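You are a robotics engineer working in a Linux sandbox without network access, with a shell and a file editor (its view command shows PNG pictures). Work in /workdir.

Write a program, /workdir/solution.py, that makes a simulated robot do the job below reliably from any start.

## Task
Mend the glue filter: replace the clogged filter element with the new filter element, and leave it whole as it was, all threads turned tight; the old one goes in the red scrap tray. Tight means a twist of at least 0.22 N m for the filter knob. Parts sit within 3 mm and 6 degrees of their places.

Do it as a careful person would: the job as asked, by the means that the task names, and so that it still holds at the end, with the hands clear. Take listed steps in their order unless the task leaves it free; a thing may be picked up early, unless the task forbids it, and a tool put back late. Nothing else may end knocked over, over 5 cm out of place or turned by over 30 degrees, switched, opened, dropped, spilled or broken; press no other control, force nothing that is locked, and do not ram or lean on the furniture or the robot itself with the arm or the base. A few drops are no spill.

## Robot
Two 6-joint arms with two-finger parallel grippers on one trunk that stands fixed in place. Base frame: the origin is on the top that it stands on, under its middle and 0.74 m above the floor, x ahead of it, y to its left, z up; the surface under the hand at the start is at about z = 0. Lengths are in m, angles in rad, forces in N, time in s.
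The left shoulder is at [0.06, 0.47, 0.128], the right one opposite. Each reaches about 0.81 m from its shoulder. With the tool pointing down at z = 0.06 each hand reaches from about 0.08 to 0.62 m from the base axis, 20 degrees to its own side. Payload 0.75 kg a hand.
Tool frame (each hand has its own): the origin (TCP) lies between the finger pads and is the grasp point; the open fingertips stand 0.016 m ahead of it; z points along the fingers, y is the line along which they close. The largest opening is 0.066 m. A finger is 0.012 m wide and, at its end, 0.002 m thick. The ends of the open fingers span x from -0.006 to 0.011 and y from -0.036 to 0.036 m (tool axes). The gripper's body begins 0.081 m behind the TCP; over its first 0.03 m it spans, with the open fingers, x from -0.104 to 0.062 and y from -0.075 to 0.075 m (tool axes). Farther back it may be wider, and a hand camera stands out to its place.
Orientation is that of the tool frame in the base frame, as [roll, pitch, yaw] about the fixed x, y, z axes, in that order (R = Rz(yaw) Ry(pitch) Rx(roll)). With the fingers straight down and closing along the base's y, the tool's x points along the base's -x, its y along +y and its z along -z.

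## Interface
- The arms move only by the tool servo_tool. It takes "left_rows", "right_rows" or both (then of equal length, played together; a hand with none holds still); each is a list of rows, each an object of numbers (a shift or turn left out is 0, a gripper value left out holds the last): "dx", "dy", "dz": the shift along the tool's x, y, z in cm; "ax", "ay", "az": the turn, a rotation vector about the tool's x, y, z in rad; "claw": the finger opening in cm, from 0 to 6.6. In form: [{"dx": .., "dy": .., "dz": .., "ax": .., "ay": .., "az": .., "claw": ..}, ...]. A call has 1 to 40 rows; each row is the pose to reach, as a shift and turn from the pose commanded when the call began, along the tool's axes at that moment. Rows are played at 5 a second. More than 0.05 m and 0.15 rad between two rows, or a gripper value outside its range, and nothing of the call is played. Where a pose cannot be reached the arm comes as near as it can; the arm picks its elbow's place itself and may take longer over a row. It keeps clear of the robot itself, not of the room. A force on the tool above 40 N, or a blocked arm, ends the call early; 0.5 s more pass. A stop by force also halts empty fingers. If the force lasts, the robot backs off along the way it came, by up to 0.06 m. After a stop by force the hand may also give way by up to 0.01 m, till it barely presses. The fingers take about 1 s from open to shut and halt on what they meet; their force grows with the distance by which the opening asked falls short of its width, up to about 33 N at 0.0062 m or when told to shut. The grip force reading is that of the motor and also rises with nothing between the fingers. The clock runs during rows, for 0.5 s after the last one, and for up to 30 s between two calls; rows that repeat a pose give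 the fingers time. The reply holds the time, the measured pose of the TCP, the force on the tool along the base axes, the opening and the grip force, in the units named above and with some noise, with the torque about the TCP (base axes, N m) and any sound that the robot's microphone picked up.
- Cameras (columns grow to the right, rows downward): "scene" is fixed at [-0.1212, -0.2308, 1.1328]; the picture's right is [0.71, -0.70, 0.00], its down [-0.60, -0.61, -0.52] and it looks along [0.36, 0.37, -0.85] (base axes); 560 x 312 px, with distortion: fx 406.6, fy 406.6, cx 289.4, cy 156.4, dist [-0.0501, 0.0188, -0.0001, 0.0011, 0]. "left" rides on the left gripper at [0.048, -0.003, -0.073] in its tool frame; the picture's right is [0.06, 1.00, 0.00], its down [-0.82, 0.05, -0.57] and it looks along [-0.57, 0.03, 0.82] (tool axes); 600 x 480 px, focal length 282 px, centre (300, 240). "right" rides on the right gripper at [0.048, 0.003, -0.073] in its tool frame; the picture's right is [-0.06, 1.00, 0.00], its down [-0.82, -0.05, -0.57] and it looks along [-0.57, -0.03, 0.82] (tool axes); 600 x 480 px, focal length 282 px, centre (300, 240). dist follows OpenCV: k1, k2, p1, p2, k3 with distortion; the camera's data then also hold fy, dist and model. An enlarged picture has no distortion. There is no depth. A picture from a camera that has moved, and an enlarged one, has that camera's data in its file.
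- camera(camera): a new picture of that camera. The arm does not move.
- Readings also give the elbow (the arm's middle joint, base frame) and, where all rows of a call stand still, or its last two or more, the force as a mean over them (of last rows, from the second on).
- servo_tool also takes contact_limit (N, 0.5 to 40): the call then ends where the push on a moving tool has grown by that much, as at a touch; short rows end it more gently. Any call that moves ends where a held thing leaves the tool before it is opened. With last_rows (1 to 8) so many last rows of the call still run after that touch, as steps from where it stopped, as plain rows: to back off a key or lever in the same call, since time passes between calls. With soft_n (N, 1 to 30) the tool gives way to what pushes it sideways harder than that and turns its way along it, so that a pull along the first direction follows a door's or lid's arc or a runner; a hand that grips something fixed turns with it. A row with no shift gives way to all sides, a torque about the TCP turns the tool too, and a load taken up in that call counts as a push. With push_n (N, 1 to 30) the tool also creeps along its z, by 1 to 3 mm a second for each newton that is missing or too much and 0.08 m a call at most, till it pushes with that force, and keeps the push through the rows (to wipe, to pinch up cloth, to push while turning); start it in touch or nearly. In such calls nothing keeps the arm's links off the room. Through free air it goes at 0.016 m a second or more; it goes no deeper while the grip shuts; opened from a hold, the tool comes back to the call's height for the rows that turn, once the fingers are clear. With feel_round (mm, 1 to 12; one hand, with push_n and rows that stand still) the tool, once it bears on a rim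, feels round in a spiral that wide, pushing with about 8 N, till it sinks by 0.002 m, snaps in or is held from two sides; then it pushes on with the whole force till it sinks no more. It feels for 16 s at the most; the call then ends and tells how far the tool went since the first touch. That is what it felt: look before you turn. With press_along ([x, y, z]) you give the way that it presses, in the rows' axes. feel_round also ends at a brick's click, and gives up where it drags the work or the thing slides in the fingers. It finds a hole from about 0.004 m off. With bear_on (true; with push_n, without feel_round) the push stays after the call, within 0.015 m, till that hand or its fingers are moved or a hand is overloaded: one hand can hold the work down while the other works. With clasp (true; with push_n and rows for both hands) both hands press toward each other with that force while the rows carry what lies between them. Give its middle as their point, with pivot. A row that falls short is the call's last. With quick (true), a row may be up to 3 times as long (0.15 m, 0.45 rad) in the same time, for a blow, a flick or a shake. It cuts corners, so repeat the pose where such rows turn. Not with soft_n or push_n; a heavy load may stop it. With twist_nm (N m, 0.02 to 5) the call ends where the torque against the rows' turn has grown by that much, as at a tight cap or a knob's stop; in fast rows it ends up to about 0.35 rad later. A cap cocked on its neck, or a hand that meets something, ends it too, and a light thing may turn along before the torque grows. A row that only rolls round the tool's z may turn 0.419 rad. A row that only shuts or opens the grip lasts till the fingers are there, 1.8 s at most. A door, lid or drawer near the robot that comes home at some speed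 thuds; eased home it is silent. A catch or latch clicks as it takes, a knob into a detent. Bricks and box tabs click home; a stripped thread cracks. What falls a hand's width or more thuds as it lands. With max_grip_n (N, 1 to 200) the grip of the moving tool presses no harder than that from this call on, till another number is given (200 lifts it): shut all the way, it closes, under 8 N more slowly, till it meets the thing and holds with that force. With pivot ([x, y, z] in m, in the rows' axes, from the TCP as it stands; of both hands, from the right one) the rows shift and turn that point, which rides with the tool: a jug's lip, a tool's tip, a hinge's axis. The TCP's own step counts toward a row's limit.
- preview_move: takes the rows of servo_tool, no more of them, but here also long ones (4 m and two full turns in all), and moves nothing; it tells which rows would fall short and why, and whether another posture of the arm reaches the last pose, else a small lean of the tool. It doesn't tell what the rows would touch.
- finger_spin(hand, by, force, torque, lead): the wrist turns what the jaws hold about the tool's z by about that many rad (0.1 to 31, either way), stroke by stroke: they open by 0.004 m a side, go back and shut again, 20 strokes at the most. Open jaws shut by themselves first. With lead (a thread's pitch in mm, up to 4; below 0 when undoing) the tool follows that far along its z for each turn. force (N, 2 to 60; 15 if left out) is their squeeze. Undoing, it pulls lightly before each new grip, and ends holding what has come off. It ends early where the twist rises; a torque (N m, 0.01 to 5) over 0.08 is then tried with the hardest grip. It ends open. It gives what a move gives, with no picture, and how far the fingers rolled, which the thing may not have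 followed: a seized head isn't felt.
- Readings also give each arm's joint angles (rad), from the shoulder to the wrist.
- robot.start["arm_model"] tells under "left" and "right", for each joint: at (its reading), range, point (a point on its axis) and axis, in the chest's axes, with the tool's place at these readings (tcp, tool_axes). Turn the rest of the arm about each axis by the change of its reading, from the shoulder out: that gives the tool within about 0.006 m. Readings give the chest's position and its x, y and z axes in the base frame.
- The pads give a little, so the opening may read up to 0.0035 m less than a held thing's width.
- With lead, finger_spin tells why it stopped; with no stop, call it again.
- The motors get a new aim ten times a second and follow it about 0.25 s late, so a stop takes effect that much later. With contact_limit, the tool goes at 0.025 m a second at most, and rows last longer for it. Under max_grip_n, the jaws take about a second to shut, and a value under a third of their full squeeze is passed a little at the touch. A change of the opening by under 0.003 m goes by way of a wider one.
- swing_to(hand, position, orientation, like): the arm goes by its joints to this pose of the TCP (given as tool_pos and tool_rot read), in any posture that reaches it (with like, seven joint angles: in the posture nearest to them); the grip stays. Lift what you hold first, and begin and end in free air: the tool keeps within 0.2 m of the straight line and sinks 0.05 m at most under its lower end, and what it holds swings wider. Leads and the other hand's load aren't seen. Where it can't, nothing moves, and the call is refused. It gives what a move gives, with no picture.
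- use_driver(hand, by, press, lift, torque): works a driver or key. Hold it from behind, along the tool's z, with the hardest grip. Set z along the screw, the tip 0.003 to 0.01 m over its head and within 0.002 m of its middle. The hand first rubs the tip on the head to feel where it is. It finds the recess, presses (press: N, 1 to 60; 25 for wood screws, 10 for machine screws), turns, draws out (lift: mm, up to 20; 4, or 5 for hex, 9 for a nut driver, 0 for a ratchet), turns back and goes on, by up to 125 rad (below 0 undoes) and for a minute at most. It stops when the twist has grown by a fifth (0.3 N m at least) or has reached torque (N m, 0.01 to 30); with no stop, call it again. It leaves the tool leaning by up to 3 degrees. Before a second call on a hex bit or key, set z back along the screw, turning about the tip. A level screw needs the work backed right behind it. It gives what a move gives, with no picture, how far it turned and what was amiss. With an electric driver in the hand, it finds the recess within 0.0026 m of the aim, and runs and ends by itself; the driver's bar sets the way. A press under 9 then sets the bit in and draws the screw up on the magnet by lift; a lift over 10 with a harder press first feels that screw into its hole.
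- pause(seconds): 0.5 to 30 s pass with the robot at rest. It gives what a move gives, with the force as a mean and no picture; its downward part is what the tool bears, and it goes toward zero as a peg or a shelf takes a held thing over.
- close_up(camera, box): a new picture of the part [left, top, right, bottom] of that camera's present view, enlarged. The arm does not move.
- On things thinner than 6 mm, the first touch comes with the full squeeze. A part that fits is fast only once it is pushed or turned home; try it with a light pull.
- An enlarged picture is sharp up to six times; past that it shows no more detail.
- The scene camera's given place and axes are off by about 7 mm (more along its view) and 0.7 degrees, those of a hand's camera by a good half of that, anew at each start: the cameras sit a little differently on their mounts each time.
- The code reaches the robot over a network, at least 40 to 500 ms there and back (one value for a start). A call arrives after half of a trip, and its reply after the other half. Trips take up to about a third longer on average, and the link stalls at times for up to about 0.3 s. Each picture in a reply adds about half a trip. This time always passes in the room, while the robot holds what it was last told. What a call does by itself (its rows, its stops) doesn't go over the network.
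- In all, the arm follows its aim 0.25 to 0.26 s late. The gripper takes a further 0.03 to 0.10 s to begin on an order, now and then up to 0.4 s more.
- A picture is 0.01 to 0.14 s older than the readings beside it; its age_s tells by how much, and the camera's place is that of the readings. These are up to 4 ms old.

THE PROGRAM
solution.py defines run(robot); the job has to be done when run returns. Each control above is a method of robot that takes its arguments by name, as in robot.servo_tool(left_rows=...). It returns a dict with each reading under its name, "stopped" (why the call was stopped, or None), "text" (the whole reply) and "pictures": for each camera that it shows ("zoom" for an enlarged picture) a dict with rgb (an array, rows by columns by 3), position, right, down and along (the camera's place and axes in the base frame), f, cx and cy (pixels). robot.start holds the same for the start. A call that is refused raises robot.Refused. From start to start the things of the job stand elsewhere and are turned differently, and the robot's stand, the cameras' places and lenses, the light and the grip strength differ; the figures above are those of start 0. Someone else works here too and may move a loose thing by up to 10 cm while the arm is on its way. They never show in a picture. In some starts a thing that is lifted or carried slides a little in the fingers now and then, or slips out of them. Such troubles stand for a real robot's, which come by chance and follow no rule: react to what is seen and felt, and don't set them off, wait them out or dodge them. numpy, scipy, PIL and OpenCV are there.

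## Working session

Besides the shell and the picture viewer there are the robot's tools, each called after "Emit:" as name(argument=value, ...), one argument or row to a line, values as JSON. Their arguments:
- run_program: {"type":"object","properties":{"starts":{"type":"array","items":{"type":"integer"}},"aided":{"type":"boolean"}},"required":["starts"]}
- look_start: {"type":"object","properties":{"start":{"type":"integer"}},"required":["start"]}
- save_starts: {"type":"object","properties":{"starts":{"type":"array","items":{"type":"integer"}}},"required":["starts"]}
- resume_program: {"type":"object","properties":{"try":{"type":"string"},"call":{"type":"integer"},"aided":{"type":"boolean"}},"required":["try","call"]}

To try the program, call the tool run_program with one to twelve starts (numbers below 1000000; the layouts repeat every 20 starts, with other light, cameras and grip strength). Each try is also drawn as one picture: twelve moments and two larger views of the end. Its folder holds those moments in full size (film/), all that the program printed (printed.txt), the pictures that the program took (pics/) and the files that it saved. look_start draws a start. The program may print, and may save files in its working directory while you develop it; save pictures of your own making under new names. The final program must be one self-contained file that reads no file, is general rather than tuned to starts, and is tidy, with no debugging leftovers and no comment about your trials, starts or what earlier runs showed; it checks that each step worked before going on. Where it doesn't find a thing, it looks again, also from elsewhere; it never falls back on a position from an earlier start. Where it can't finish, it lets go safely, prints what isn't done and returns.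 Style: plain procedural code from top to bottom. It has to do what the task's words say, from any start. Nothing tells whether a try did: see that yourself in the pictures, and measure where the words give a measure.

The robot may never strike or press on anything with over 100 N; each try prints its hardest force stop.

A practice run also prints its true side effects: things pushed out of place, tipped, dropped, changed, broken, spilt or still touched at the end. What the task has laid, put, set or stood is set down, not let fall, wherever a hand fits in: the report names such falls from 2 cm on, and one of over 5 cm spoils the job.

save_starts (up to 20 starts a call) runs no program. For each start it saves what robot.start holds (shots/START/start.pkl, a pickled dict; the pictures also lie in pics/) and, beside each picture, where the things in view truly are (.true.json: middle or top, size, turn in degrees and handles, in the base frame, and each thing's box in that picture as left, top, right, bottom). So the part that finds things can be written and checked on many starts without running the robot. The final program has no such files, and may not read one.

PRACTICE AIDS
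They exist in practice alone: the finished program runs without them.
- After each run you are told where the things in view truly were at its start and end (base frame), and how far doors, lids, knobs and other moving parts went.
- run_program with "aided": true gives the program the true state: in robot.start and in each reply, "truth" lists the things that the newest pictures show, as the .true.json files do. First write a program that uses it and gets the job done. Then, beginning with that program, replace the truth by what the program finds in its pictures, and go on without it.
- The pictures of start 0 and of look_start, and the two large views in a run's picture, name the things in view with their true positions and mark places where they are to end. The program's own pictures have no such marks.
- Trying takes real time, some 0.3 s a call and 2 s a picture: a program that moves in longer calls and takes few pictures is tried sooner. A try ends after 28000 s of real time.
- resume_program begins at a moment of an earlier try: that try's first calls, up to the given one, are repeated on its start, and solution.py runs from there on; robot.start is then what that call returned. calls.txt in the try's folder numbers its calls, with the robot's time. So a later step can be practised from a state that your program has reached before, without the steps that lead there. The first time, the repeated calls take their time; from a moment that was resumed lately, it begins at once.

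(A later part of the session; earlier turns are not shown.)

```bash
cd /workdir && cat src/00_head.py src/05_parts.py src/10_arm.py
```

```text
import itertools

import cv2
import numpy as np
from scipy.optimize import least_squares
from scipy.spatial.transform import Rotation


# ---------------------------------------------------------------- what the things are like

# shape: cylinders (radius, from, to, colour) above the part's foot. seat: height of its foot in the whole filter;
# gates: heights of its foot at which it meets a narrow place on the way there. pinch: height of the fingertips above
# its foot when it stands, and width: their opening there; waist: where it is taken when it has fallen. squeeze in N.
ELEMENT = {"seat": 0.043, "gates": [0.157, 0.049], "pinch": 0.042, "width": 0.033, "waist": 0.042, "squeeze": 18,
           "reversible": True}
PARTS = {
    "knob": {"shape": [(0.0100, 0.0, 0.009, None), (0.0174, 0.009, 0.023, "dark")],
             "seat": 0.143, "gates": [0.157], "pinch": 0.012, "width": 0.035, "waist": 0.016, "squeeze": 30,
             "rest": 0.151, "boss": "brass", "rough": 0.0009},
    "washer": {"shape": [(0.0119, 0.0, 0.005, "red")],
               "seat": 0.139, "gates": [0.157], "pinch": 0.0008, "width": 0.024, "waist": 0.0025, "squeeze": 20,
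               "reversible": True},
    "housing": {"shape": [(0.0269, 0.0, 0.095, "blue"), (0.0080, 0.095, 0.104, "blue")],
                "seat": 0.035, "gates": [0.157, 0.064, 0.043], "pinch": 0.038, "width": 0.054, "waist": 0.07,
                "squeeze": 30, "boss": "lit blue", "glossy": True},
    "disc": {"shape": [(0.0179, 0.0, 0.003, "dark"), (0.0099, 0.003, 0.014, "dark")],
             "seat": 0.111, "gates": [0.157], "pinch": 0.006, "width": 0.020, "waist": 0.0015, "squeeze": 25},
    "gasket": {"shape": [(0.0169, 0.0, 0.008, "green")],
               "seat": 0.103, "gates": [0.157], "pinch": 0.0038, "width": 0.034, "waist": 0.004, "squeeze": 15,
               "reversible": True},
    "old element": dict(ELEMENT, shape=[(0.0169, 0.0, 0.004, "brown"), (0.0160, 0.004, 0.056, "brown"),
                                        (0.0169, 0.056, 0.060, "brown")]),
    "new element": dict(ELEMENT, shape=[(0.0169, 0.0, 0.004, "blue"), (0.0162, 0.004, 0.056, None),
                                        (0.0169, 0.056, 0.060, "blue")]),
}
STACK = ["old element", "gasket", "disc", "housing", "washer", "knob"]
ROD_TOP, PITCH, KNOB_HOLE = 0.157, 0.00125, 0.00425
# The filter's block and the plate under it: half length, half width, top.
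BLOCK, PLATE = (0.035, 0.035, 0.035), (0.075, 0.045, 0.006)
SCREWS = np.array([(x, y, 0.0065) for x in (-0.065, 0.065) for y in (-0.035, 0.035)])
TRAY_FLOOR, TRAY_RIM = 0.004, 0.035
FINGERTIP = np.array([0.0028, 0.0, 0.0158])
WIDEST = 0.066
BEVEL = 0.0006
TIGHT = 0.32

# ---------------------------------------------------------------- arm model

JOINTS = [0, 1, 3, 4, 5, 6]
UP = np.array([0.0, 0.0, 1.0])
# Calibration: offsets of five joints, sag of three, shift and turn of the camera, shift and tilt of the base,
# sideways slack of the fingers, and the yaw of the filter's plate.
OFFSETS, SAG, SHIFT, TURN = slice(0, 5), slice(5, 8), slice(8, 11), slice(11, 14)
BASE, TILT, SLACK, YAW = slice(14, 17), slice(17, 19), slice(19, 21), 21
CAL_SPREAD = np.array([0.02] * 2 + [0.04] * 3 + [0.02] * 3 + [0.005] * 3 + [0.008] * 3 + [0.03, 0.03, 0.0015] +
                      [0.008] * 2 + [0.0006] * 2 + [1.0])
JOINT_SCATTER = np.array([0.001, 0.002, 0.002, 0.002, 0.0025, 0.002])
RUN_UP = np.array([0.003, 0.007, 0.010, 0.012, 0.013, 0.012])


def turn(vector):
    return cv2.Rodrigues(np.asarray(vector, float))[0]


def turn_of(matrix):
    return Rotation.from_matrix(matrix).as_rotvec()


def squared(matrix):
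    u, _, vt = np.linalg.svd(np.array(matrix, float))
    return u @ vt


def unit(vector):
    return vector / np.maximum(np.linalg.norm(vector, axis=-1, keepdims=True), 1e-12)


def apart(a, b):
    """Distance as seen from above."""
    return float(np.hypot(a[0] - b[0], a[1] - b[1]))


def angle_between(a, b):
    return float(np.arccos(np.clip(a @ b, -1.0, 1.0)))


def tipping(axis):
    """The shortest turn from upright to this axis."""
    return turn(unit(np.cross(UP, axis) + [1e-9, 0.0, 0.0]) * angle_between(UP, axis))


def pointing_down(heading, lean=0.0):
    """Tool axes for fingers down and a camera that looks toward heading; lean tips the fingers that way."""
    return turn(UP * heading) @ np.diag([-1.0, 1.0, -1.0]) @ turn([0.0, -lean, 0.0])


def bearing(arm, place):
    return float(np.arctan2(place[1] - arm["base"][1], place[0] - arm["base"][0]))


def level(heading):
    return np.array([np.cos(heading), np.sin(heading), 0.0])


def forward(arm, q):
    """Tool place, tool axes and Jacobian at joint angles q."""
    rot, shift, axes, points = np.eye(3), np.zeros(3), [], []
    for axis, point, angle in zip(arm["axes"], arm["points"], q - arm["zero"]):
        axes.append(rot @ axis)
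        points.append(rot @ point + shift)
        rot = rot @ turn(axis * angle)
        shift = points[-1] - rot @ point
    place = rot @ arm["tcp"] + shift
    jac = np.vstack([np.cross(axes, place - np.array(points)).T, np.array(axes).T])
    return place, rot @ arm["tool"], jac


def true_forward(arm, q):
    """Where the tool really is when the joints read q."""
    cal, lever = arm["cal"], -forward(arm, q)[2][2]
    q = q + np.r_[0.0, cal[OFFSETS]]
    q[[1, 2, 4]] += cal[SAG] * (lever[[1, 2, 4]] - [0.45, 0.3, 0.0])
    place, axes, jac = forward(arm, q)
    tilt = turn(np.r_[cal[TILT], 0.0])
    return arm["base"] + cal[BASE] + tilt @ (place + axes[:, :2] @ cal[SLACK] - arm["base"]), tilt @ axes, jac


def inverse(arm, place, axes, q, model=true_forward):
    """Joint angles near q for a tool pose, and how far they miss it."""
    for _ in range(30):
        p, r, jac = model(arm, q)
        miss = np.r_[place - p, turn_of(axes @ r.T)]
        if np.linalg.norm(miss) < 2e-5:
            break
        step = np.linalg.solve(jac.T @ jac + 1e-5 * np.eye(6), jac.T @ miss)
        q = np.clip(q + step * min(1.0, 0.4 / max(np.abs(step).max(), 1e-9)), *arm["range"].T)
    return q, float(np.linalg.norm(miss))


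def posture(arm, place, axes):
    """Joint angles for a tool pose, starting from an unwound wrist, and how far they miss it."""
    guess = np.array([bearing(arm, place) * arm["axes"][0, 2], 0.2, 1.3, 0.0, 1.5, 0.0])
    _, unrolled, jac = forward(arm, guess)
    guess[5] = turn_of(axes @ unrolled.T) @ jac[3:, 5]
    return inverse(arm, place, axes, guess)


def reaches(arm, place, axes):
    """Whether the arm gets to this pose with its elbow and its wrist still well bent."""
    q, miss = posture(arm, place, axes)
    return miss < 1e-3 and q[2] > 0.4 and q[4] > 0.3


def tool_pose(arm):
    return true_forward(arm, arm["q"])[:2]


def picture_axes(picture):
    return squared(np.array([picture["right"], picture["down"], picture["along"]]).T)


def note_mount(arm, picture):
    """Where the camera is said to sit on the hand."""
    place, axes, _ = forward(arm, arm["q"])
    arm["mount"] = axes.T @ (picture["position"] - place), axes.T @ picture_axes(picture)


def make_arm(robot, side):
    start = robot.start
    model, chest = start["arm_model"][side], np.array(start["chest position"])
    arm = {"robot": robot, "side": side, "zero": np.array(model["at"])[JOINTS],
           "points": np.array(model["point"])[JOINTS] + chest, "axes": unit(np.array(model["axis"])[JOINTS]),
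           "range": np.array(model["range"])[JOINTS] + [0.05, -0.05], "tcp": np.array(model["tcp"]) + chest,
           "tool": squared(np.array(model["tool_axes"]).T), "cal": np.zeros(len(CAL_SPREAD)), "held": None,
           "friction": np.zeros((6, 2)), "doubt": np.tile(np.diag([0.003, 0.0015]) ** 2, (6, 1, 1))}
    arm["base"], arm["clockwise"] = arm["points"][1], np.sign(arm["axes"][5] @ arm["tool"][:, 2])
    read(arm, start)
    picture = start["pictures"][side]
    note_mount(arm, picture)
    arm["white"], arm["lens"] = table_colour(picture["rgb"]), lens_of(picture)
    arm["resting"] = False
    fix_aim(arm)
    return arm


def read(arm, reply):
    side = arm["side"]
    axes = Rotation.from_euler("xyz", reply[side + "_tool_rot"]).as_matrix()
    angles = np.array(reply[side + "_joint angles"])[JOINTS]
    arm["q"] = inverse(arm, np.array(reply[side + "_tool_pos"]), axes, angles, forward)[0]
    arm["opening"] = reply[side + "_gripper_width"]
    arm["reply"] = reply


# ---------------------------------------------------------------- moving

def friction_band(arm, q):
    """Middle and half width of the band in which a joint's aim may lie without moving the joint."""
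    lever = -forward(arm, q)[2][2]
    middle = np.array([0.0, 0.005 - 0.05 * lever[1], -0.031 * lever[2], 0.0, 0.001, 0.0])
    half = np.array([0.0030, 0.005 + 0.03 * abs(lever[1]), 0.024 * abs(lever[2]), 0.0035, 0.005, 0.0045])
    return middle + arm["friction"][:, 0], half + arm["friction"][:, 1]


def learn_friction(arm, aim, ways):
    """A joint that has just run had its aim on the band's edge: a Kalman step on middle and width."""
    middle, half = friction_band(arm, arm["q"])
    surprise = aim - arm["q"] - middle - ways * half
    for j in np.flatnonzero(ways):
        doubt, row = arm["doubt"][j] + np.diag([0.0005, 0.0002]) ** 2, np.array([1.0, ways[j]])
        gain = doubt @ row / (row @ doubt @ row + JOINT_SCATTER[j] ** 2)
        arm["friction"][j] += gain * np.clip(surprise[j], -0.008, 0.008)
        arm["doubt"][j] = doubt - np.outer(gain, row @ doubt)


def fix_aim(arm):
    """Give the arm an aim that is known outright, where it stands; rows only ever count from the last aim."""
    arm["aim"] = arm["q"] + friction_band(arm, arm["q"])[0]
    place, axes, _ = forward(arm, arm["aim"])
    read(arm, arm["robot"].swing_to(hand=arm["side"], position=place.tolist(),
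                                    orientation=Rotation.from_matrix(axes).as_euler("xyz").tolist()))


def has_hold(arm, part):
    return -0.0045 < arm["opening"] - width_of(part) < 0.003


def play(arm, aims, claw=None, **options):
    """Play joint aims as rows, in calls that turn by less than half a turn; False if one was stopped."""
    while aims:
        place, axes, _ = forward(arm, arm["aim"])
        rows = []
        for aim in aims[:40]:
            p, r, _ = forward(arm, aim)
            values = np.r_[100 * axes.T @ (p - place), turn_of(axes.T @ r)]
            rows.append(dict(zip(("dx", "dy", "dz", "ax", "ay", "az"), values.tolist())))
            if np.linalg.norm(values[3:]) > 2.7:
                break
        if claw is not None:
            rows[0]["claw"], claw = 100 * claw, None
        reply = arm["robot"].servo_tool(**{arm["side"] + "_rows": rows}, **options)
        read(arm, reply)
        arm["aim"], arm["stopped"], aims = aims[len(rows) - 1], reply["stopped"], aims[len(rows):]
        trace(arm, "play")
        if arm["stopped"]:
            fix_aim(arm)
        if arm["held"] is not None and not has_hold(arm, arm["held"]["part"]):
            part = arm["held"]["part"]
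            part.update(zip(("foot", "axis"), held_pose(arm)), state="missing", fell=True)
            arm["held"] = None
            raise RuntimeError("the %s has left the fingers" % part["name"])
        if arm["stopped"]:
            return False
    return True


def follow(arm, path, claw=None, free=True, **options):
    """Run the joints along a path of wanted readings. Each aim is led by its joint's friction, and eased back
    to the middle of the band at the end, so that the joint doesn't creep on."""
    path = list(path) + [path[-1]] * 3
    last, ways, run, aims = arm["q"], np.zeros(6), np.zeros(6), []
    for q in path:
        going = np.abs(q - last) > 0.0007
        now = np.where(going, np.sign(q - last), ways)
        run = np.where(now == ways, run, 0.0) + going * np.abs(q - last)
        ways, last = now, np.where(going, q, last)
        middle, half = friction_band(arm, q)
        aims.append(q + middle + ways * half)
    aims.append(path[-1] + middle)
    if not play(arm, aims, claw, **options):
        return False
    trace(arm, "follow", ways=ways * (run > 0.004), goal=path[-1], edge=aims[-2], free=free)
    if free:
        learn_friction(arm, aims[-2], ways * (run > 0.004))
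    return True


def between(start, end, step):
    """Poses along the straight way from one pose to another, the last included."""
    swing = turn_of(end[1] @ start[1].T)
    count = int(max(np.linalg.norm(end[0] - start[0]) / step, np.linalg.norm(swing) / 0.1)) + 1
    return [(start[0] + share * (end[0] - start[0]), turn(share * swing) @ start[1])
            for share in np.arange(1, count + 1) / count]


def joint_path(arm, poses):
    path = [arm["q"]]
    for place, axes in poses:
        path.append(inverse(arm, place, axes, path[-1])[0])
    return path[1:]


def move(arm, place, axes=None, step=0.02, **options):
    start = tool_pose(arm)
    return follow(arm, joint_path(arm, between(start, (place, start[1] if axes is None else axes), step)), **options)


def lower(arm, place, axes, step):
    """Go gently down to a pose; whether the tool got there. The joints' friction can feel like a touch, so a stop
    only counts if it comes again."""
    for _ in range(3):
        move(arm, place, axes, step, free=False, contact_limit=18)
        if tool_pose(arm)[0][2] < place[2] + 0.005:
            return True
    return False


def settle(arm, place, axes, near=0.0005, rise=0.001, tries=8):
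    """Bring the tool to a pose with as few joints as will do; they stick and slip, so it can take a few goes."""
    weight = np.array([1 / near, 1 / near, 1 / rise, 50.0, 50.0, 50.0])
    for left in range(tries, -1, -1):
        p, r, jac = true_forward(arm, arm["q"])
        miss = weight * np.r_[place - p, turn_of(axes @ r.T)]
        if max(np.hypot(*miss[:2]), abs(miss[2]), np.linalg.norm(miss[3:])) < 1.0:
            return True
        if not left:
            return False
        choices = []
        for chosen in map(np.array, itertools.product((False, True), repeat=6)):
            if chosen.any():
                a, step = weight[:, None] * jac[:, chosen], np.zeros(6)
                step[chosen] = np.linalg.lstsq(a, miss, rcond=None)[0]
                cost = np.sum((a @ step[chosen] - miss) ** 2) + 0.4 * np.sum((a * JOINT_SCATTER[chosen]) ** 2)
                choices.append((cost, step))
        step = min(choices, key=lambda choice: choice[0])[1]
        goal = arm["q"] + step
        run_up = np.sign(step) * np.maximum(np.abs(step), RUN_UP)
        follow(arm, [goal - share * run_up for share in (1.0, 1.0, 0.5, 0.0)])


def jaws(arm, opening, force=None):
    play(arm, [arm["aim"]], opening, **({} if force is None else {"max_grip_n": force}))
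```

```bash
cd /workdir && cat src/20_vision.py src/30_room.py
```

```text
# ---------------------------------------------------------------- pictures

def table_colour(rgb):
    pixels = rgb[::4, ::4].reshape(-1, 3).astype(float)
    pixels = pixels[np.ptp(pixels, axis=1) < 0.3 * pixels.max(axis=1)]
    return np.median(pixels[pixels.sum(axis=1) >= np.percentile(pixels.sum(axis=1), 60)], axis=0)


def ring(middle, radius, count):
    return middle + radius * np.array([level(angle) for angle in np.arange(count) * 2 * np.pi / count])


def lens_of(picture):
    return {"f": picture["f"], "centre": np.array([picture["cx"], picture["cy"]]) - 0.5,
            "size": np.array(picture["rgb"].shape[1::-1])}


def view_of(picture, white):
    """A picture without distortion, in which the bare table is white, with its camera."""
    view, rgb = lens_of(picture), np.ascontiguousarray(picture["rgb"])
    if "dist" in picture:
        given, wanted = (np.array([[view["f"], 0, view["centre"][0]], [0, fy, view["centre"][1]], [0, 0, 1]])
                         for fy in (picture.get("fy", view["f"]), view["f"]))
        rgb = cv2.undistort(rgb, given, np.array(picture["dist"], float), None, wanted)
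    return dict(view, image=(rgb / white).astype(np.float32), white=white, tints={},
                eye=np.array(picture["position"]), axes=picture_axes(picture))


def place_camera(arm, view):
    """Put a hand's view where the calibration says that it was taken."""
    place, axes, _ = true_forward(arm, view["q"])
    view["tool"] = place, axes
    view["eye"] = place + axes @ (arm["mount"][0] + arm["cal"][SHIFT])
    view["axes"] = axes @ turn(arm["cal"][TURN]) @ arm["mount"][1]
    return view


def box_around(view, points):
    """The box of a picture's own proportions that holds these points."""
    size = view["size"]
    pixels = np.clip(project(view, np.array(points)), 0, size)
    low, high = pixels.min(axis=0), pixels.max(axis=0)
    half = size / 2 * np.clip(np.max((high - low) / size), 0.2, 1.0)
    middle = np.clip((low + high) / 2, half, size - half)
    return np.round(np.r_[middle - half, middle + half]).astype(int).tolist()


def hand_view(arm, points=None):
    """A new picture from the hand's camera, enlarged round the points if any are given."""
    robot, side = arm["robot"], arm["side"]
    if points is None:
        picture = robot.camera(camera=side)["pictures"][side]
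    else:
        box = box_around(place_camera(arm, dict(arm["lens"], q=arm["q"])), points)
        picture = robot.close_up(camera=side, box=box)["pictures"]["zoom"]
    return hand_view_of(arm, picture)


def hand_view_of(arm, picture):
    view = view_of(picture, arm["white"])
    axes = view["axes"] @ arm["mount"][1].T
    view["q"] = inverse(arm, view["eye"] - axes @ arm["mount"][0], axes, arm["q"], forward)[0]
    view["opening"] = arm["opening"]
    keep(arm, picture, view)
    return place_camera(arm, view)


def scene_view(world, points=None):
    """A new picture from the scene camera, enlarged round the points if any are given."""
    robot, first = world["robot"], world["scene"]
    if points is None:
        picture = robot.camera(camera="scene")["pictures"]["scene"]
    else:
        picture = robot.close_up(camera="scene", box=box_around(first, points))["pictures"]["zoom"]
    return dict(view_of(picture, first["white"]), eye=first["eye"])


def project(view, points):
    local = (points - view["eye"]) @ view["axes"]
    return view["centre"] + view["f"] * local[..., :2] / np.maximum(local[..., 2:], 1e-3)


def on_plane(view, pixel, z):
    ray = view["axes"] @ np.r_[(pixel - view["centre"]) / view["f"], 1.0]
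    return view["eye"] + ray * (z - view["eye"][2]) / min(ray[2], -0.05)


def scale_at(view, points):
    """Pixels to the metre."""
    return view["f"] / np.maximum((points - view["eye"]) @ view["axes"][:, 2], 1e-3)


def sample(image, pixels, outside=0.0):
    pixels = np.clip(pixels, -9, 9999).astype(np.float32)
    if not pixels.size:
        return np.zeros(pixels.shape[:-1] + image.shape[2:])
    return cv2.remap(image, pixels[..., 0], pixels[..., 1], cv2.INTER_LINEAR, borderValue=(outside,) * 3)


def ramp(value, low, high):
    return np.clip((value - low) / (high - low), 0.0, 1.0)


def lead(a, b):
    return (a - b) / (a + b + 0.1)


def tint(view, colour):
    """For each pixel, from 0 to 1, how much it looks like that colour."""
    if not view["tints"]:
        r, g, b = cv2.split(cv2.GaussianBlur(view["image"], (0, 0), 0.6))
        most, least = np.maximum.reduce([r, g, b]), np.minimum.reduce([r, g, b])
        grey, blue = ramp(lead(most, least), 0.3, 0.2), lead(b, r) * ramp(lead(b, g), -0.01, 0.02)
        dull = ramp(r, 0.7, 0.55) * ramp(lead(r, b), -0.08, -0.03) * ramp(lead(r, g), 0.40, 0.33)
        view["tints"] = {"blue": 0.6 * ramp(blue, 0.035, 0.07) + 0.4 * ramp(blue, 0.15, 0.25),
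                         "lit blue": ramp(blue, 0.035, 0.07) * (b > 0.22),
                         "brass": ramp(lead(g, b), 0.12, 0.25) * (r > g),
                         "green": ramp(lead(g, np.maximum(r, b)), 0.07, 0.17),
                         "red": ramp(lead(r, g), 0.2, 0.32),
                         "dark": ramp(most, 0.55, 0.4) * grey,
                         "brown": dull * np.maximum(0.55 * ramp(b, 0.55, 0.4), ramp(lead(r, b), 0.025, 0.055)),
                         "table": ramp(least, 0.55, 0.7) * ramp(lead(most, least), 0.12, 0.07)}
    return view["tints"][colour]


def unblocked(view):
    """For each pixel, 1 unless a finger fills it."""
    if "open" not in view:
        view["open"] = np.ones(view["image"].shape[:2], np.float32)
        for side in (-1, 1) if "tool" in view else ():
            corners = np.array([(-0.003, -0.0007, 0.0165), (0.009, -0.0007, 0.0165), (-0.034, 0.008, -0.07),
                                (0.022, 0.028, -0.044), (0.024, 0.1, -0.044), (-0.034, 0.2, -0.07)])
            corners[:, 1] = side * (corners[:, 1] + view["opening"] / 2)
            pixels = project(view, view["tool"][0] + corners @ view["tool"][1].T)
            cv2.fillConvexPoly(view["open"], cv2.convexHull(np.round(pixels).astype(np.int32)), 0.0)
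    return view["open"]


def from_above(view, image, middle, reach, cell):
    """A square of the level plane through middle, redrawn from above with x down the rows, and its points."""
    steps = np.arange(-round(reach / cell), round(reach / cell) + 1) * cell
    points = middle + np.stack(np.meshgrid(steps, steps, [0.0], indexing="ij"), axis=-1)[:, :, 0]
    return sample(image, project(view, points)), points


# ---------------------------------------------------------------- outlines

def covered(points, eye, cylinder, behind):
    """Which points a cylinder hides from the eye or, with behind, also backs; all in the cylinder's own axes."""
    radius, low, high, _ = cylinder
    rays = eye - points
    ends = np.sort((np.array([[low + BEVEL], [high - BEVEL]]) - points[:, 2]) / (rays[:, 2] + 1e-9), axis=0)
    first = ends[0] if behind else np.maximum(ends[0], 0.0)
    nearest = -np.sum(points[:, :2] * rays[:, :2], axis=1) / (np.sum(rays[:, :2] ** 2, axis=1) + 1e-12)
    spots = points[:, :2] + np.clip(nearest, first, ends[1])[:, None] * rays[:, :2]
    return (first < ends[1]) & (np.linalg.norm(spots, axis=1) < radius)


def circle(radius, z, way):
    """Edge marks (point, tangent, outward) round a rim, way being the outward direction as (radial, axial)."""
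    angles = np.linspace(0, 2 * np.pi, int(np.clip(4000 * radius, 28, 90)), endpoint=False)
    radial = np.stack([np.cos(angles), np.sin(angles), 0 * angles], axis=1)
    return np.stack([radius * radial + z * UP, np.cross(UP, radial), way[0] * radial + way[1] * UP], axis=1)


def outline(view, part, foot, axis):
    """Edge marks of a part against what lies behind it, counted from its foot."""
    sideways = unit(np.cross(axis, view["eye"] - foot) + 1e-9)
    frame = np.array([np.cross(sideways, axis), sideways, axis])
    eye, marks = frame @ (view["eye"] - foot), []
    for cylinder in part["shape"]:
        radius, low, high, colour = cylinder
        if colour is None:
            continue
        own = []
        for z, way in ((low + BEVEL, -1.0), (high - BEVEL, 1.0)):
            rim = circle(radius, z, (1.0, way))
            own.extend(rim[(rim[:, 0, 0] * eye[0] > radius ** 2) != (way * (eye[2] - z) > 0)])
        for side in (-1, 1) if eye[0] > 1.3 * radius else ():
            radial = level(side * np.arccos(radius / eye[0]))
            own.extend((radius * radial + z * UP, UP, radial) for z in np.arange(low + 0.002, high - 0.001, 0.003))
        own = np.array(own).reshape(-1, 3, 3)
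        for other in part["shape"]:
            if other is not cylinder:
                own = own[~covered(own[:, 0], eye, other, other[3] == colour)]
        marks.extend(own)
    marks = np.array(marks).reshape(-1, 3, 3) @ frame
    if "tool" in view and len(marks):
        points = foot + marks[:, 0]
        in_front = np.abs((points - view["tool"][0]) @ view["tool"][1][:, 1]) < view["opening"] / 2 + 0.001
        seen = sample(unblocked(view), project(view, points)[None], 1.0)[0] > 0.5
        marks = marks[seen | (in_front & (colour_of(part) not in ("dark", "brown")))]
    return marks


def height(part):
    return part["shape"][-1][2]


def radius_of(part):
    return max(cylinder[0] for cylinder in part["shape"])


def colour_of(part):
    return part["shape"][-1][3]


def normals_of(view, marks, origin):
    """The marks' pixels and outward normals in the picture."""
    pixels = project(view, origin + marks[:, 0])
    along, out = (project(view, origin + marks[:, 0] + 1e-4 * marks[:, k]) - pixels for k in (1, 2))
    normals = unit(along[:, ::-1] * [1, -1])
    return pixels, normals * np.where(np.sum(normals * out, axis=1) < 0, -1.0, 1.0)[:, None]


def lattice(reach, step, ways):
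    """All shifts up to reach along each of the ways."""
    steps = np.arange(-round(reach / step), round(reach / step) + 1) * step
    return np.array(list(itertools.product(steps, repeat=len(ways)))) @ np.array(ways)


def best_shift(view, marks, origin, colour, shifts, slack):
    """The shift with which the marks best have the colour inside them and not outside, and its score up to 1."""
    if len(marks) < 12:
        return 0.0, np.zeros(3)
    normals = normals_of(view, marks, origin)[1]
    normals = normals * np.maximum(slack * scale_at(view, origin + marks[:, 0]), 1.0)[:, None]
    pixels = project(view, origin + marks[:, 0] + shifts[:, None])
    inside, outside = sample(tint(view, colour), pixels - normals), sample(tint(view, colour), pixels + normals, 1.0)
    scores = np.mean(inside * (1.0 - outside), axis=1)
    good = scores >= scores.max() - 0.02
    return float(scores.max()), shifts[good].mean(axis=0) if np.ptp(shifts[good], axis=0).max() < 6 * slack \
        else shifts[scores.argmax()]


def find_edges(view, marks, origin, colour, reach):
    """Look up to reach across each mark for the colour's edge: which were found, their pixels, and their normals
    in metres to the pixel."""
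    pixels, normals = normals_of(view, marks, origin)
    scales = scale_at(view, origin + marks[:, 0])
    steps = np.linspace(-1.5, 1.5, 49)
    offsets = steps * np.maximum(reach * scales, 2.0)[:, None]
    lines = pixels[:, None] + offsets[..., None] * normals[:, None]
    sideways = normals[:, None, ::-1] * [1, -1]
    profile = sum(sample(view["image"], lines + k * sideways, np.nan) for k in (-1, 0, 1)) / 3
    profile = cv2.blur(np.nan_to_num(profile), (3, 1))
    jump = np.linalg.norm(profile[:, 4:] - profile[:, :-4], axis=2)
    inside, outside = (sample(tint(view, colour), lines[:, 2:-2] + k * normals[:, None]) for k in (-3, 3))
    merit = jump * inside * (1.3 - outside) * np.exp(-0.5 * steps[2:-2] ** 2)
    rows, peak = np.arange(len(marks)), np.argmax(merit[:, 4:-4], axis=1) + 4
    around = peak[:, None] + np.arange(-4, 5)
    weights = np.maximum(jump[rows[:, None], around] - 0.6 * jump[rows, peak][:, None], 0.0) + 1e-9
    offset = np.sum(weights * offsets[rows[:, None], around + 2], axis=1) / weights.sum(axis=1)
    within = np.all((lines >= 1) & (lines <= np.array(view["image"].shape[1::-1]) - 2), axis=(1, 2))
    found = within & (jump[rows, peak] > 0.05) & (inside[rows, peak] > 0.5)
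    return found, (pixels + offset[:, None] * normals)[found], (normals / scales[:, None])[found]


def edge_misses(view, points, pixels, normals, reach):
    """How far, in metres, points lie off their edges, with strays counting less."""
    misses = np.sum((project(view, points) - pixels) * normals, axis=1)
    return misses / (1.0 + (4.0 * misses / reach) ** 2) ** 0.3


def fit(view, part, foot, axis, spread, reaches=(0.003, 0.0015, 0.0008)):
    """Refine a part's foot and axis on its edges; spread is the doubt sideways, in height and in tilt.
    Also gives the share of its outline that is borne out. A glossy flank may mirror the table, so there the top
    rim alone counts for much."""
    spread, state = np.array(spread)[[0, 0, 1, 2, 2, 2]], np.zeros(6)
    half, rough = height(part) / 2 * axis, part.get("rough", 0.0003)

    def pose(x):
        return foot + half + x[:3] - turn(x[3:]) @ half, turn(x[3:])

    for reach in np.maximum(reaches, 2.6 * rough):
        origin, rot = pose(state)
        marks = outline(view, part, origin, rot @ axis)
        if len(marks) < 12:
            return foot, axis, 0.0
        found, pixels, normals = find_edges(view, marks, origin, colour_of(part), reach)
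        points = marks[found, 0] @ rot

        def misses(x):
            origin, rot = pose(x)
            return np.r_[edge_misses(view, origin + points @ rot.T, pixels, normals, reach) / rough, x / spread]

        result = least_squares(misses, state, x_scale=spread, max_nfev=15)
        state = result.x
    found[found] = np.abs(result.fun[:-6]) < 1.1
    rim = part.get("glossy", False) & (np.abs(marks[:, 0] @ rot @ axis - part["shape"][0][2]) < 0.0008)
    origin, rot = pose(state)
    return origin, rot @ axis, max(found.mean(), 0.7 * found[rim].sum() / max(rim.sum(), 45))


def patches(view, part, z):
    """Where patches of a part's colour and about its size would be, if they were at height z."""
    mask = (tint(view, colour_of(part)) * unblocked(view) > 0.7).astype(np.uint8)
    _, _, stats, centres = cv2.connectedComponentsWithStats(mask)
    radius, found = radius_of(part), []
    for area, centre in zip(stats[1:, 4], centres[1:]):
        middle = on_plane(view, centre, z)
        size = area / scale_at(view, middle) ** 2
        if 0.5 * radius ** 2 < size < 8 * radius * (radius + height(part)) and apart(middle, np.zeros(3)) < 0.7:
            found.append(middle)
    return found


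def sightings(view, part, z=0.0, axes=(UP,)):
    """Where a part may be in a picture, resting at height z with one of the axes: (score, foot, axis), best first."""
    slack, found = max(0.0015, 0.07 * radius_of(part)), []
    for axis in axes:
        middle = 0.6 * height(part) * axis
        for patch in patches(view, part, z - span_of(part, axis)[0] + middle[2]):
            foot = patch - middle
            for reach, step in ((0.008 + 0.6 * height(part), 2 * slack), (3 * slack, slack / 2)):
                score, shift = best_shift(view, outline(view, part, foot, axis), foot, colour_of(part),
                                          lattice(reach, step, np.eye(3)[:2]), max(slack, step))
                foot = foot + shift
            found.append((score, foot, axis))
    return sorted(found, key=lambda sighting: -sighting[0])


def tray_in(view, near, reach):
    """The middle of the largest patch of red that is about as wide as the tray, and its score up to 1."""
    cell = 0.004
    seen = unblocked(view) * (1.0 - tint(view, "brown") * (1.0 - tint(view, "red")))
    red, points = from_above(view, tint(view, "red") * seen, np.r_[near[:2], TRAY_RIM / 2], reach + 0.12, cell)
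    seen = from_above(view, seen, np.r_[near[:2], TRAY_RIM / 2], reach + 0.12, cell)[0]
    distance = cell * np.hypot(*np.mgrid[-30:31, -30:31])
    shares = []
    for kernel in (distance < 0.062, (distance > 0.08) & (distance < 0.11)):
        kernel = (kernel / kernel.sum()).astype(np.float32)
        shares.append(cv2.filter2D(red, -1, kernel, borderType=cv2.BORDER_CONSTANT) /
                      (cv2.filter2D(seen, -1, kernel, borderType=cv2.BORDER_CONSTANT) + 0.1))
    scores = shares[0] - shares[1]
    return float(scores.max()), np.r_[points[scores > scores.max() - 0.05].mean(axis=0)[:2], TRAY_FLOOR]


# ---------------------------------------------------------------- keeping clear

CRUISE, LOOKOUT, STRIP = 0.12, 0.285, 0.23


def middle_of(part):
    return part["foot"] + part["axis"] * height(part) / 2


def span_of(part, axis):
    """How far below and above its foot a part reaches when it has this axis."""
    ends = [z * axis[2] + side * radius * np.hypot(*axis[:2])
            for radius, low, high, _ in part["shape"] for z in (low, high) for side in (-1, 1)]
    return min(ends), max(ends)


def floor_under(world, place):
    """The height of what a loose part would rest on here."""
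    along, across, _ = np.abs((place - world["site"]) @ turn(UP * world["yaw"]))
    tops = [top for length, width, top in (BLOCK, PLATE) if along < length and across < width]
    return max(tops + [TRAY_FLOOR * (apart(place, world["tray"]) < 0.055)])


def obstacles(world, without=()):
    """What stands about, as upright cylinders (x, y, radius, top)."""
    x, y, _ = site = world["site"]
    things = [(0.0, 0.0, 0.047, 0.09)] + [(*arm["base"][:2], 0.11, 0.12) for arm in world["arms"]]
    if "filter" not in without:
        things += [(x, y, 0.015, ROD_TOP), (x, y, 0.052, 0.043)]
        things += [(*(site + way * 0.045 * level(world["yaw"]))[:2], 0.055, 0.03) for way in (-1, 1)]
    if "tray" not in without:
        things.append((*world["tray"][:2], 0.095, TRAY_RIM))
    for name, part in world["parts"].items():
        if name not in without and part["state"] not in ("held", "missing"):
            radius = np.hypot(radius_of(part), height(part) / 2 * np.hypot(*part["axis"][:2]))
            things.append((*middle_of(part)[:2], radius, part["foot"][2] + span_of(part, part["axis"])[1]))
    return np.array(things)


def hand_points(opening, held=None):
    """Points on the fingers, the gripper's body and what it holds, in the tool's axes."""
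    points = [(x, y, -0.081) for x in np.linspace(-0.104, 0.062, 9) for y in np.linspace(-0.075, 0.075, 8)]
    points += [(x, y, -0.058) for x in (0.04, 0.07) for y in (-0.02, 0.02)]
    points += [(x, y, z) for x in (-0.05, 0.05) for y in (-0.04, 0.04) for z in (-0.14, -0.2, -0.26)]
    for up, side in itertools.product(np.arange(0.0, 0.09, 0.015), (-1, 1)):
        points += [(x, side * (opening / 2 + out), FINGERTIP[2] - up)
                   for x in (-0.004 - 0.36 * up, 0.009 + 0.2 * up) for out in (0.0, 0.003 + 0.5 * up)]
    if held is not None:
        across = unit(np.cross(held["axis"], [0.0, 1.0, 0.0])) * radius_of(held["part"])
        disc = [np.zeros(3)] + [turn(held["axis"] * angle) @ across for angle in np.arange(12) * np.pi / 6]
        points += [held["foot"] + held["axis"] * z + spot for z in np.linspace(0, height(held["part"]), 4) for spot in disc]
    return np.array(points)


def body_height(points, place, axes):
    """How far the gripper's body is above the table."""
    return float(place[2] + np.min(points[points[:, 2] < -0.055] @ axes[2]))


def clearance(things, points, place, axes):
    """The least distance from the hand to the things, to the robot's leaning camera pole and, counted double as it
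    is better known, from its body to the table."""
    x, y, z = (place + points @ axes.T).T[:, :, None]
    gaps = np.maximum(np.hypot(x - things[:, 0], y - things[:, 1]) - things[:, 2], z - things[:, 3])
    pole = np.hypot(x + 0.3 * np.maximum(z - 0.07, 0.0), y) - 0.022
    return float(min(gaps.min(), pole.min(), 2 * body_height(points, place, axes)))


def overreach(arm, points, place, axes):
    """How far the hand strays from the strip of table along the robot, out to where tall things may stand unseen."""
    x, _, z = (place + points @ axes.T).T
    return float(max(np.max(np.abs(x - arm["base"][0]) - STRIP - 0.5 * z), 0.0))


def track(arm, start, end, shares):
    """Points on the straight way between two places, or on an arc if that would pass close to the arm's base."""
    line = start + shares[:, None] * (end - start)
    radii = [apart(point, arm["base"]) for point in line]
    if min(radii) < min(radii[0], radii[-1], 0.2) - 0.02:
        angles = bearing(arm, start) + shares * (bearing(arm, end) - bearing(arm, start))
        radii = radii[0] + shares * (radii[-1] - radii[0])
        line[:, :2] = arm["base"][:2] + radii[:, None] * np.column_stack([np.cos(angles), np.sin(angles)])
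    return line


def travel(arm, world, place, axes, claw=None):
    """Go to a pose along a line that is drawn taut over whatever stands in the way. Away from its ends it also
    keeps above anything that may have been moved there."""
    start = tool_pose(arm)
    things, points = obstacles(world), hand_points(max(arm["opening"], claw or 0.0), arm["held"])
    end = posture(arm, place, axes)[0]
    shares = np.linspace(0, 1, int(max(np.linalg.norm(place - start[0]) / 0.02, np.abs(end - arm["q"]).max() / 0.1)) + 2)
    poses = [(p, true_forward(arm, arm["q"] + share * (end - arm["q"]))[1])
             for p, share in zip(track(arm, start[0], place, shares), shares)]
    heights = []
    for p, r in poses:
        floor = min(CRUISE, 3 * apart(p, start[0]), 3 * apart(p, place)) - np.min(p[2] + points @ r[2])
        lifts = [lift for lift in np.arange(max(floor, 0.0), LOOKOUT - p[2], 0.004)
                 if clearance(things, points, p + lift * UP, r) > 0.012][:1]
        heights.append(p[2] + sum(lifts))
    taut = np.array(heights)
    for a, b in itertools.combinations(range(len(poses)), 2):
        taut[a:b + 1] = np.maximum(taut[a:b + 1], np.linspace(heights[a], heights[b], b - a + 1))
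    route = [start]
    for pose in [(np.r_[p[:2], z], r) for (p, r), z in zip(poses, taut)] + [(place, axes)]:
        route += between(route[-1], pose, 0.025)
    path = joint_path(arm, route[1:])
    if np.abs(np.diff([arm["q"]] + path + [end], axis=0)).max() > 0.25:
        raise RuntimeError("the %s arm has no smooth way to where it is needed" % arm["side"])
    arm["resting"] = False
    if not follow(arm, path, claw) or np.linalg.norm(tool_pose(arm)[0] - place) > 0.03:
        raise RuntimeError("the %s arm did not get through (%s)" % (arm["side"], arm["stopped"]))


def rise_clear(arm, world):
    """Raise a hand, with what it holds, straight up above the things round it."""
    place, axes = tool_pose(arm)
    lowest = np.min(place[2] + hand_points(arm["opening"], arm["held"]) @ axes[2])
    top = ROD_TOP + 0.035 if apart(place, world["site"]) < 0.06 else CRUISE
    if lowest < top:
        move(arm, place + (top - lowest) * UP, step=0.008, free=False)


def rest(arm, world):
    travel(arm, world, np.r_[arm["base"][:2] + [0.22, 0.0], LOOKOUT], pointing_down(0.0))
    arm["resting"] = True


def make_way(arm, world):
    """Put the other arm out of this one's way."""
    for other in world["arms"]:
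        if other is not arm and not other["resting"]:
            rest(other, world)
```

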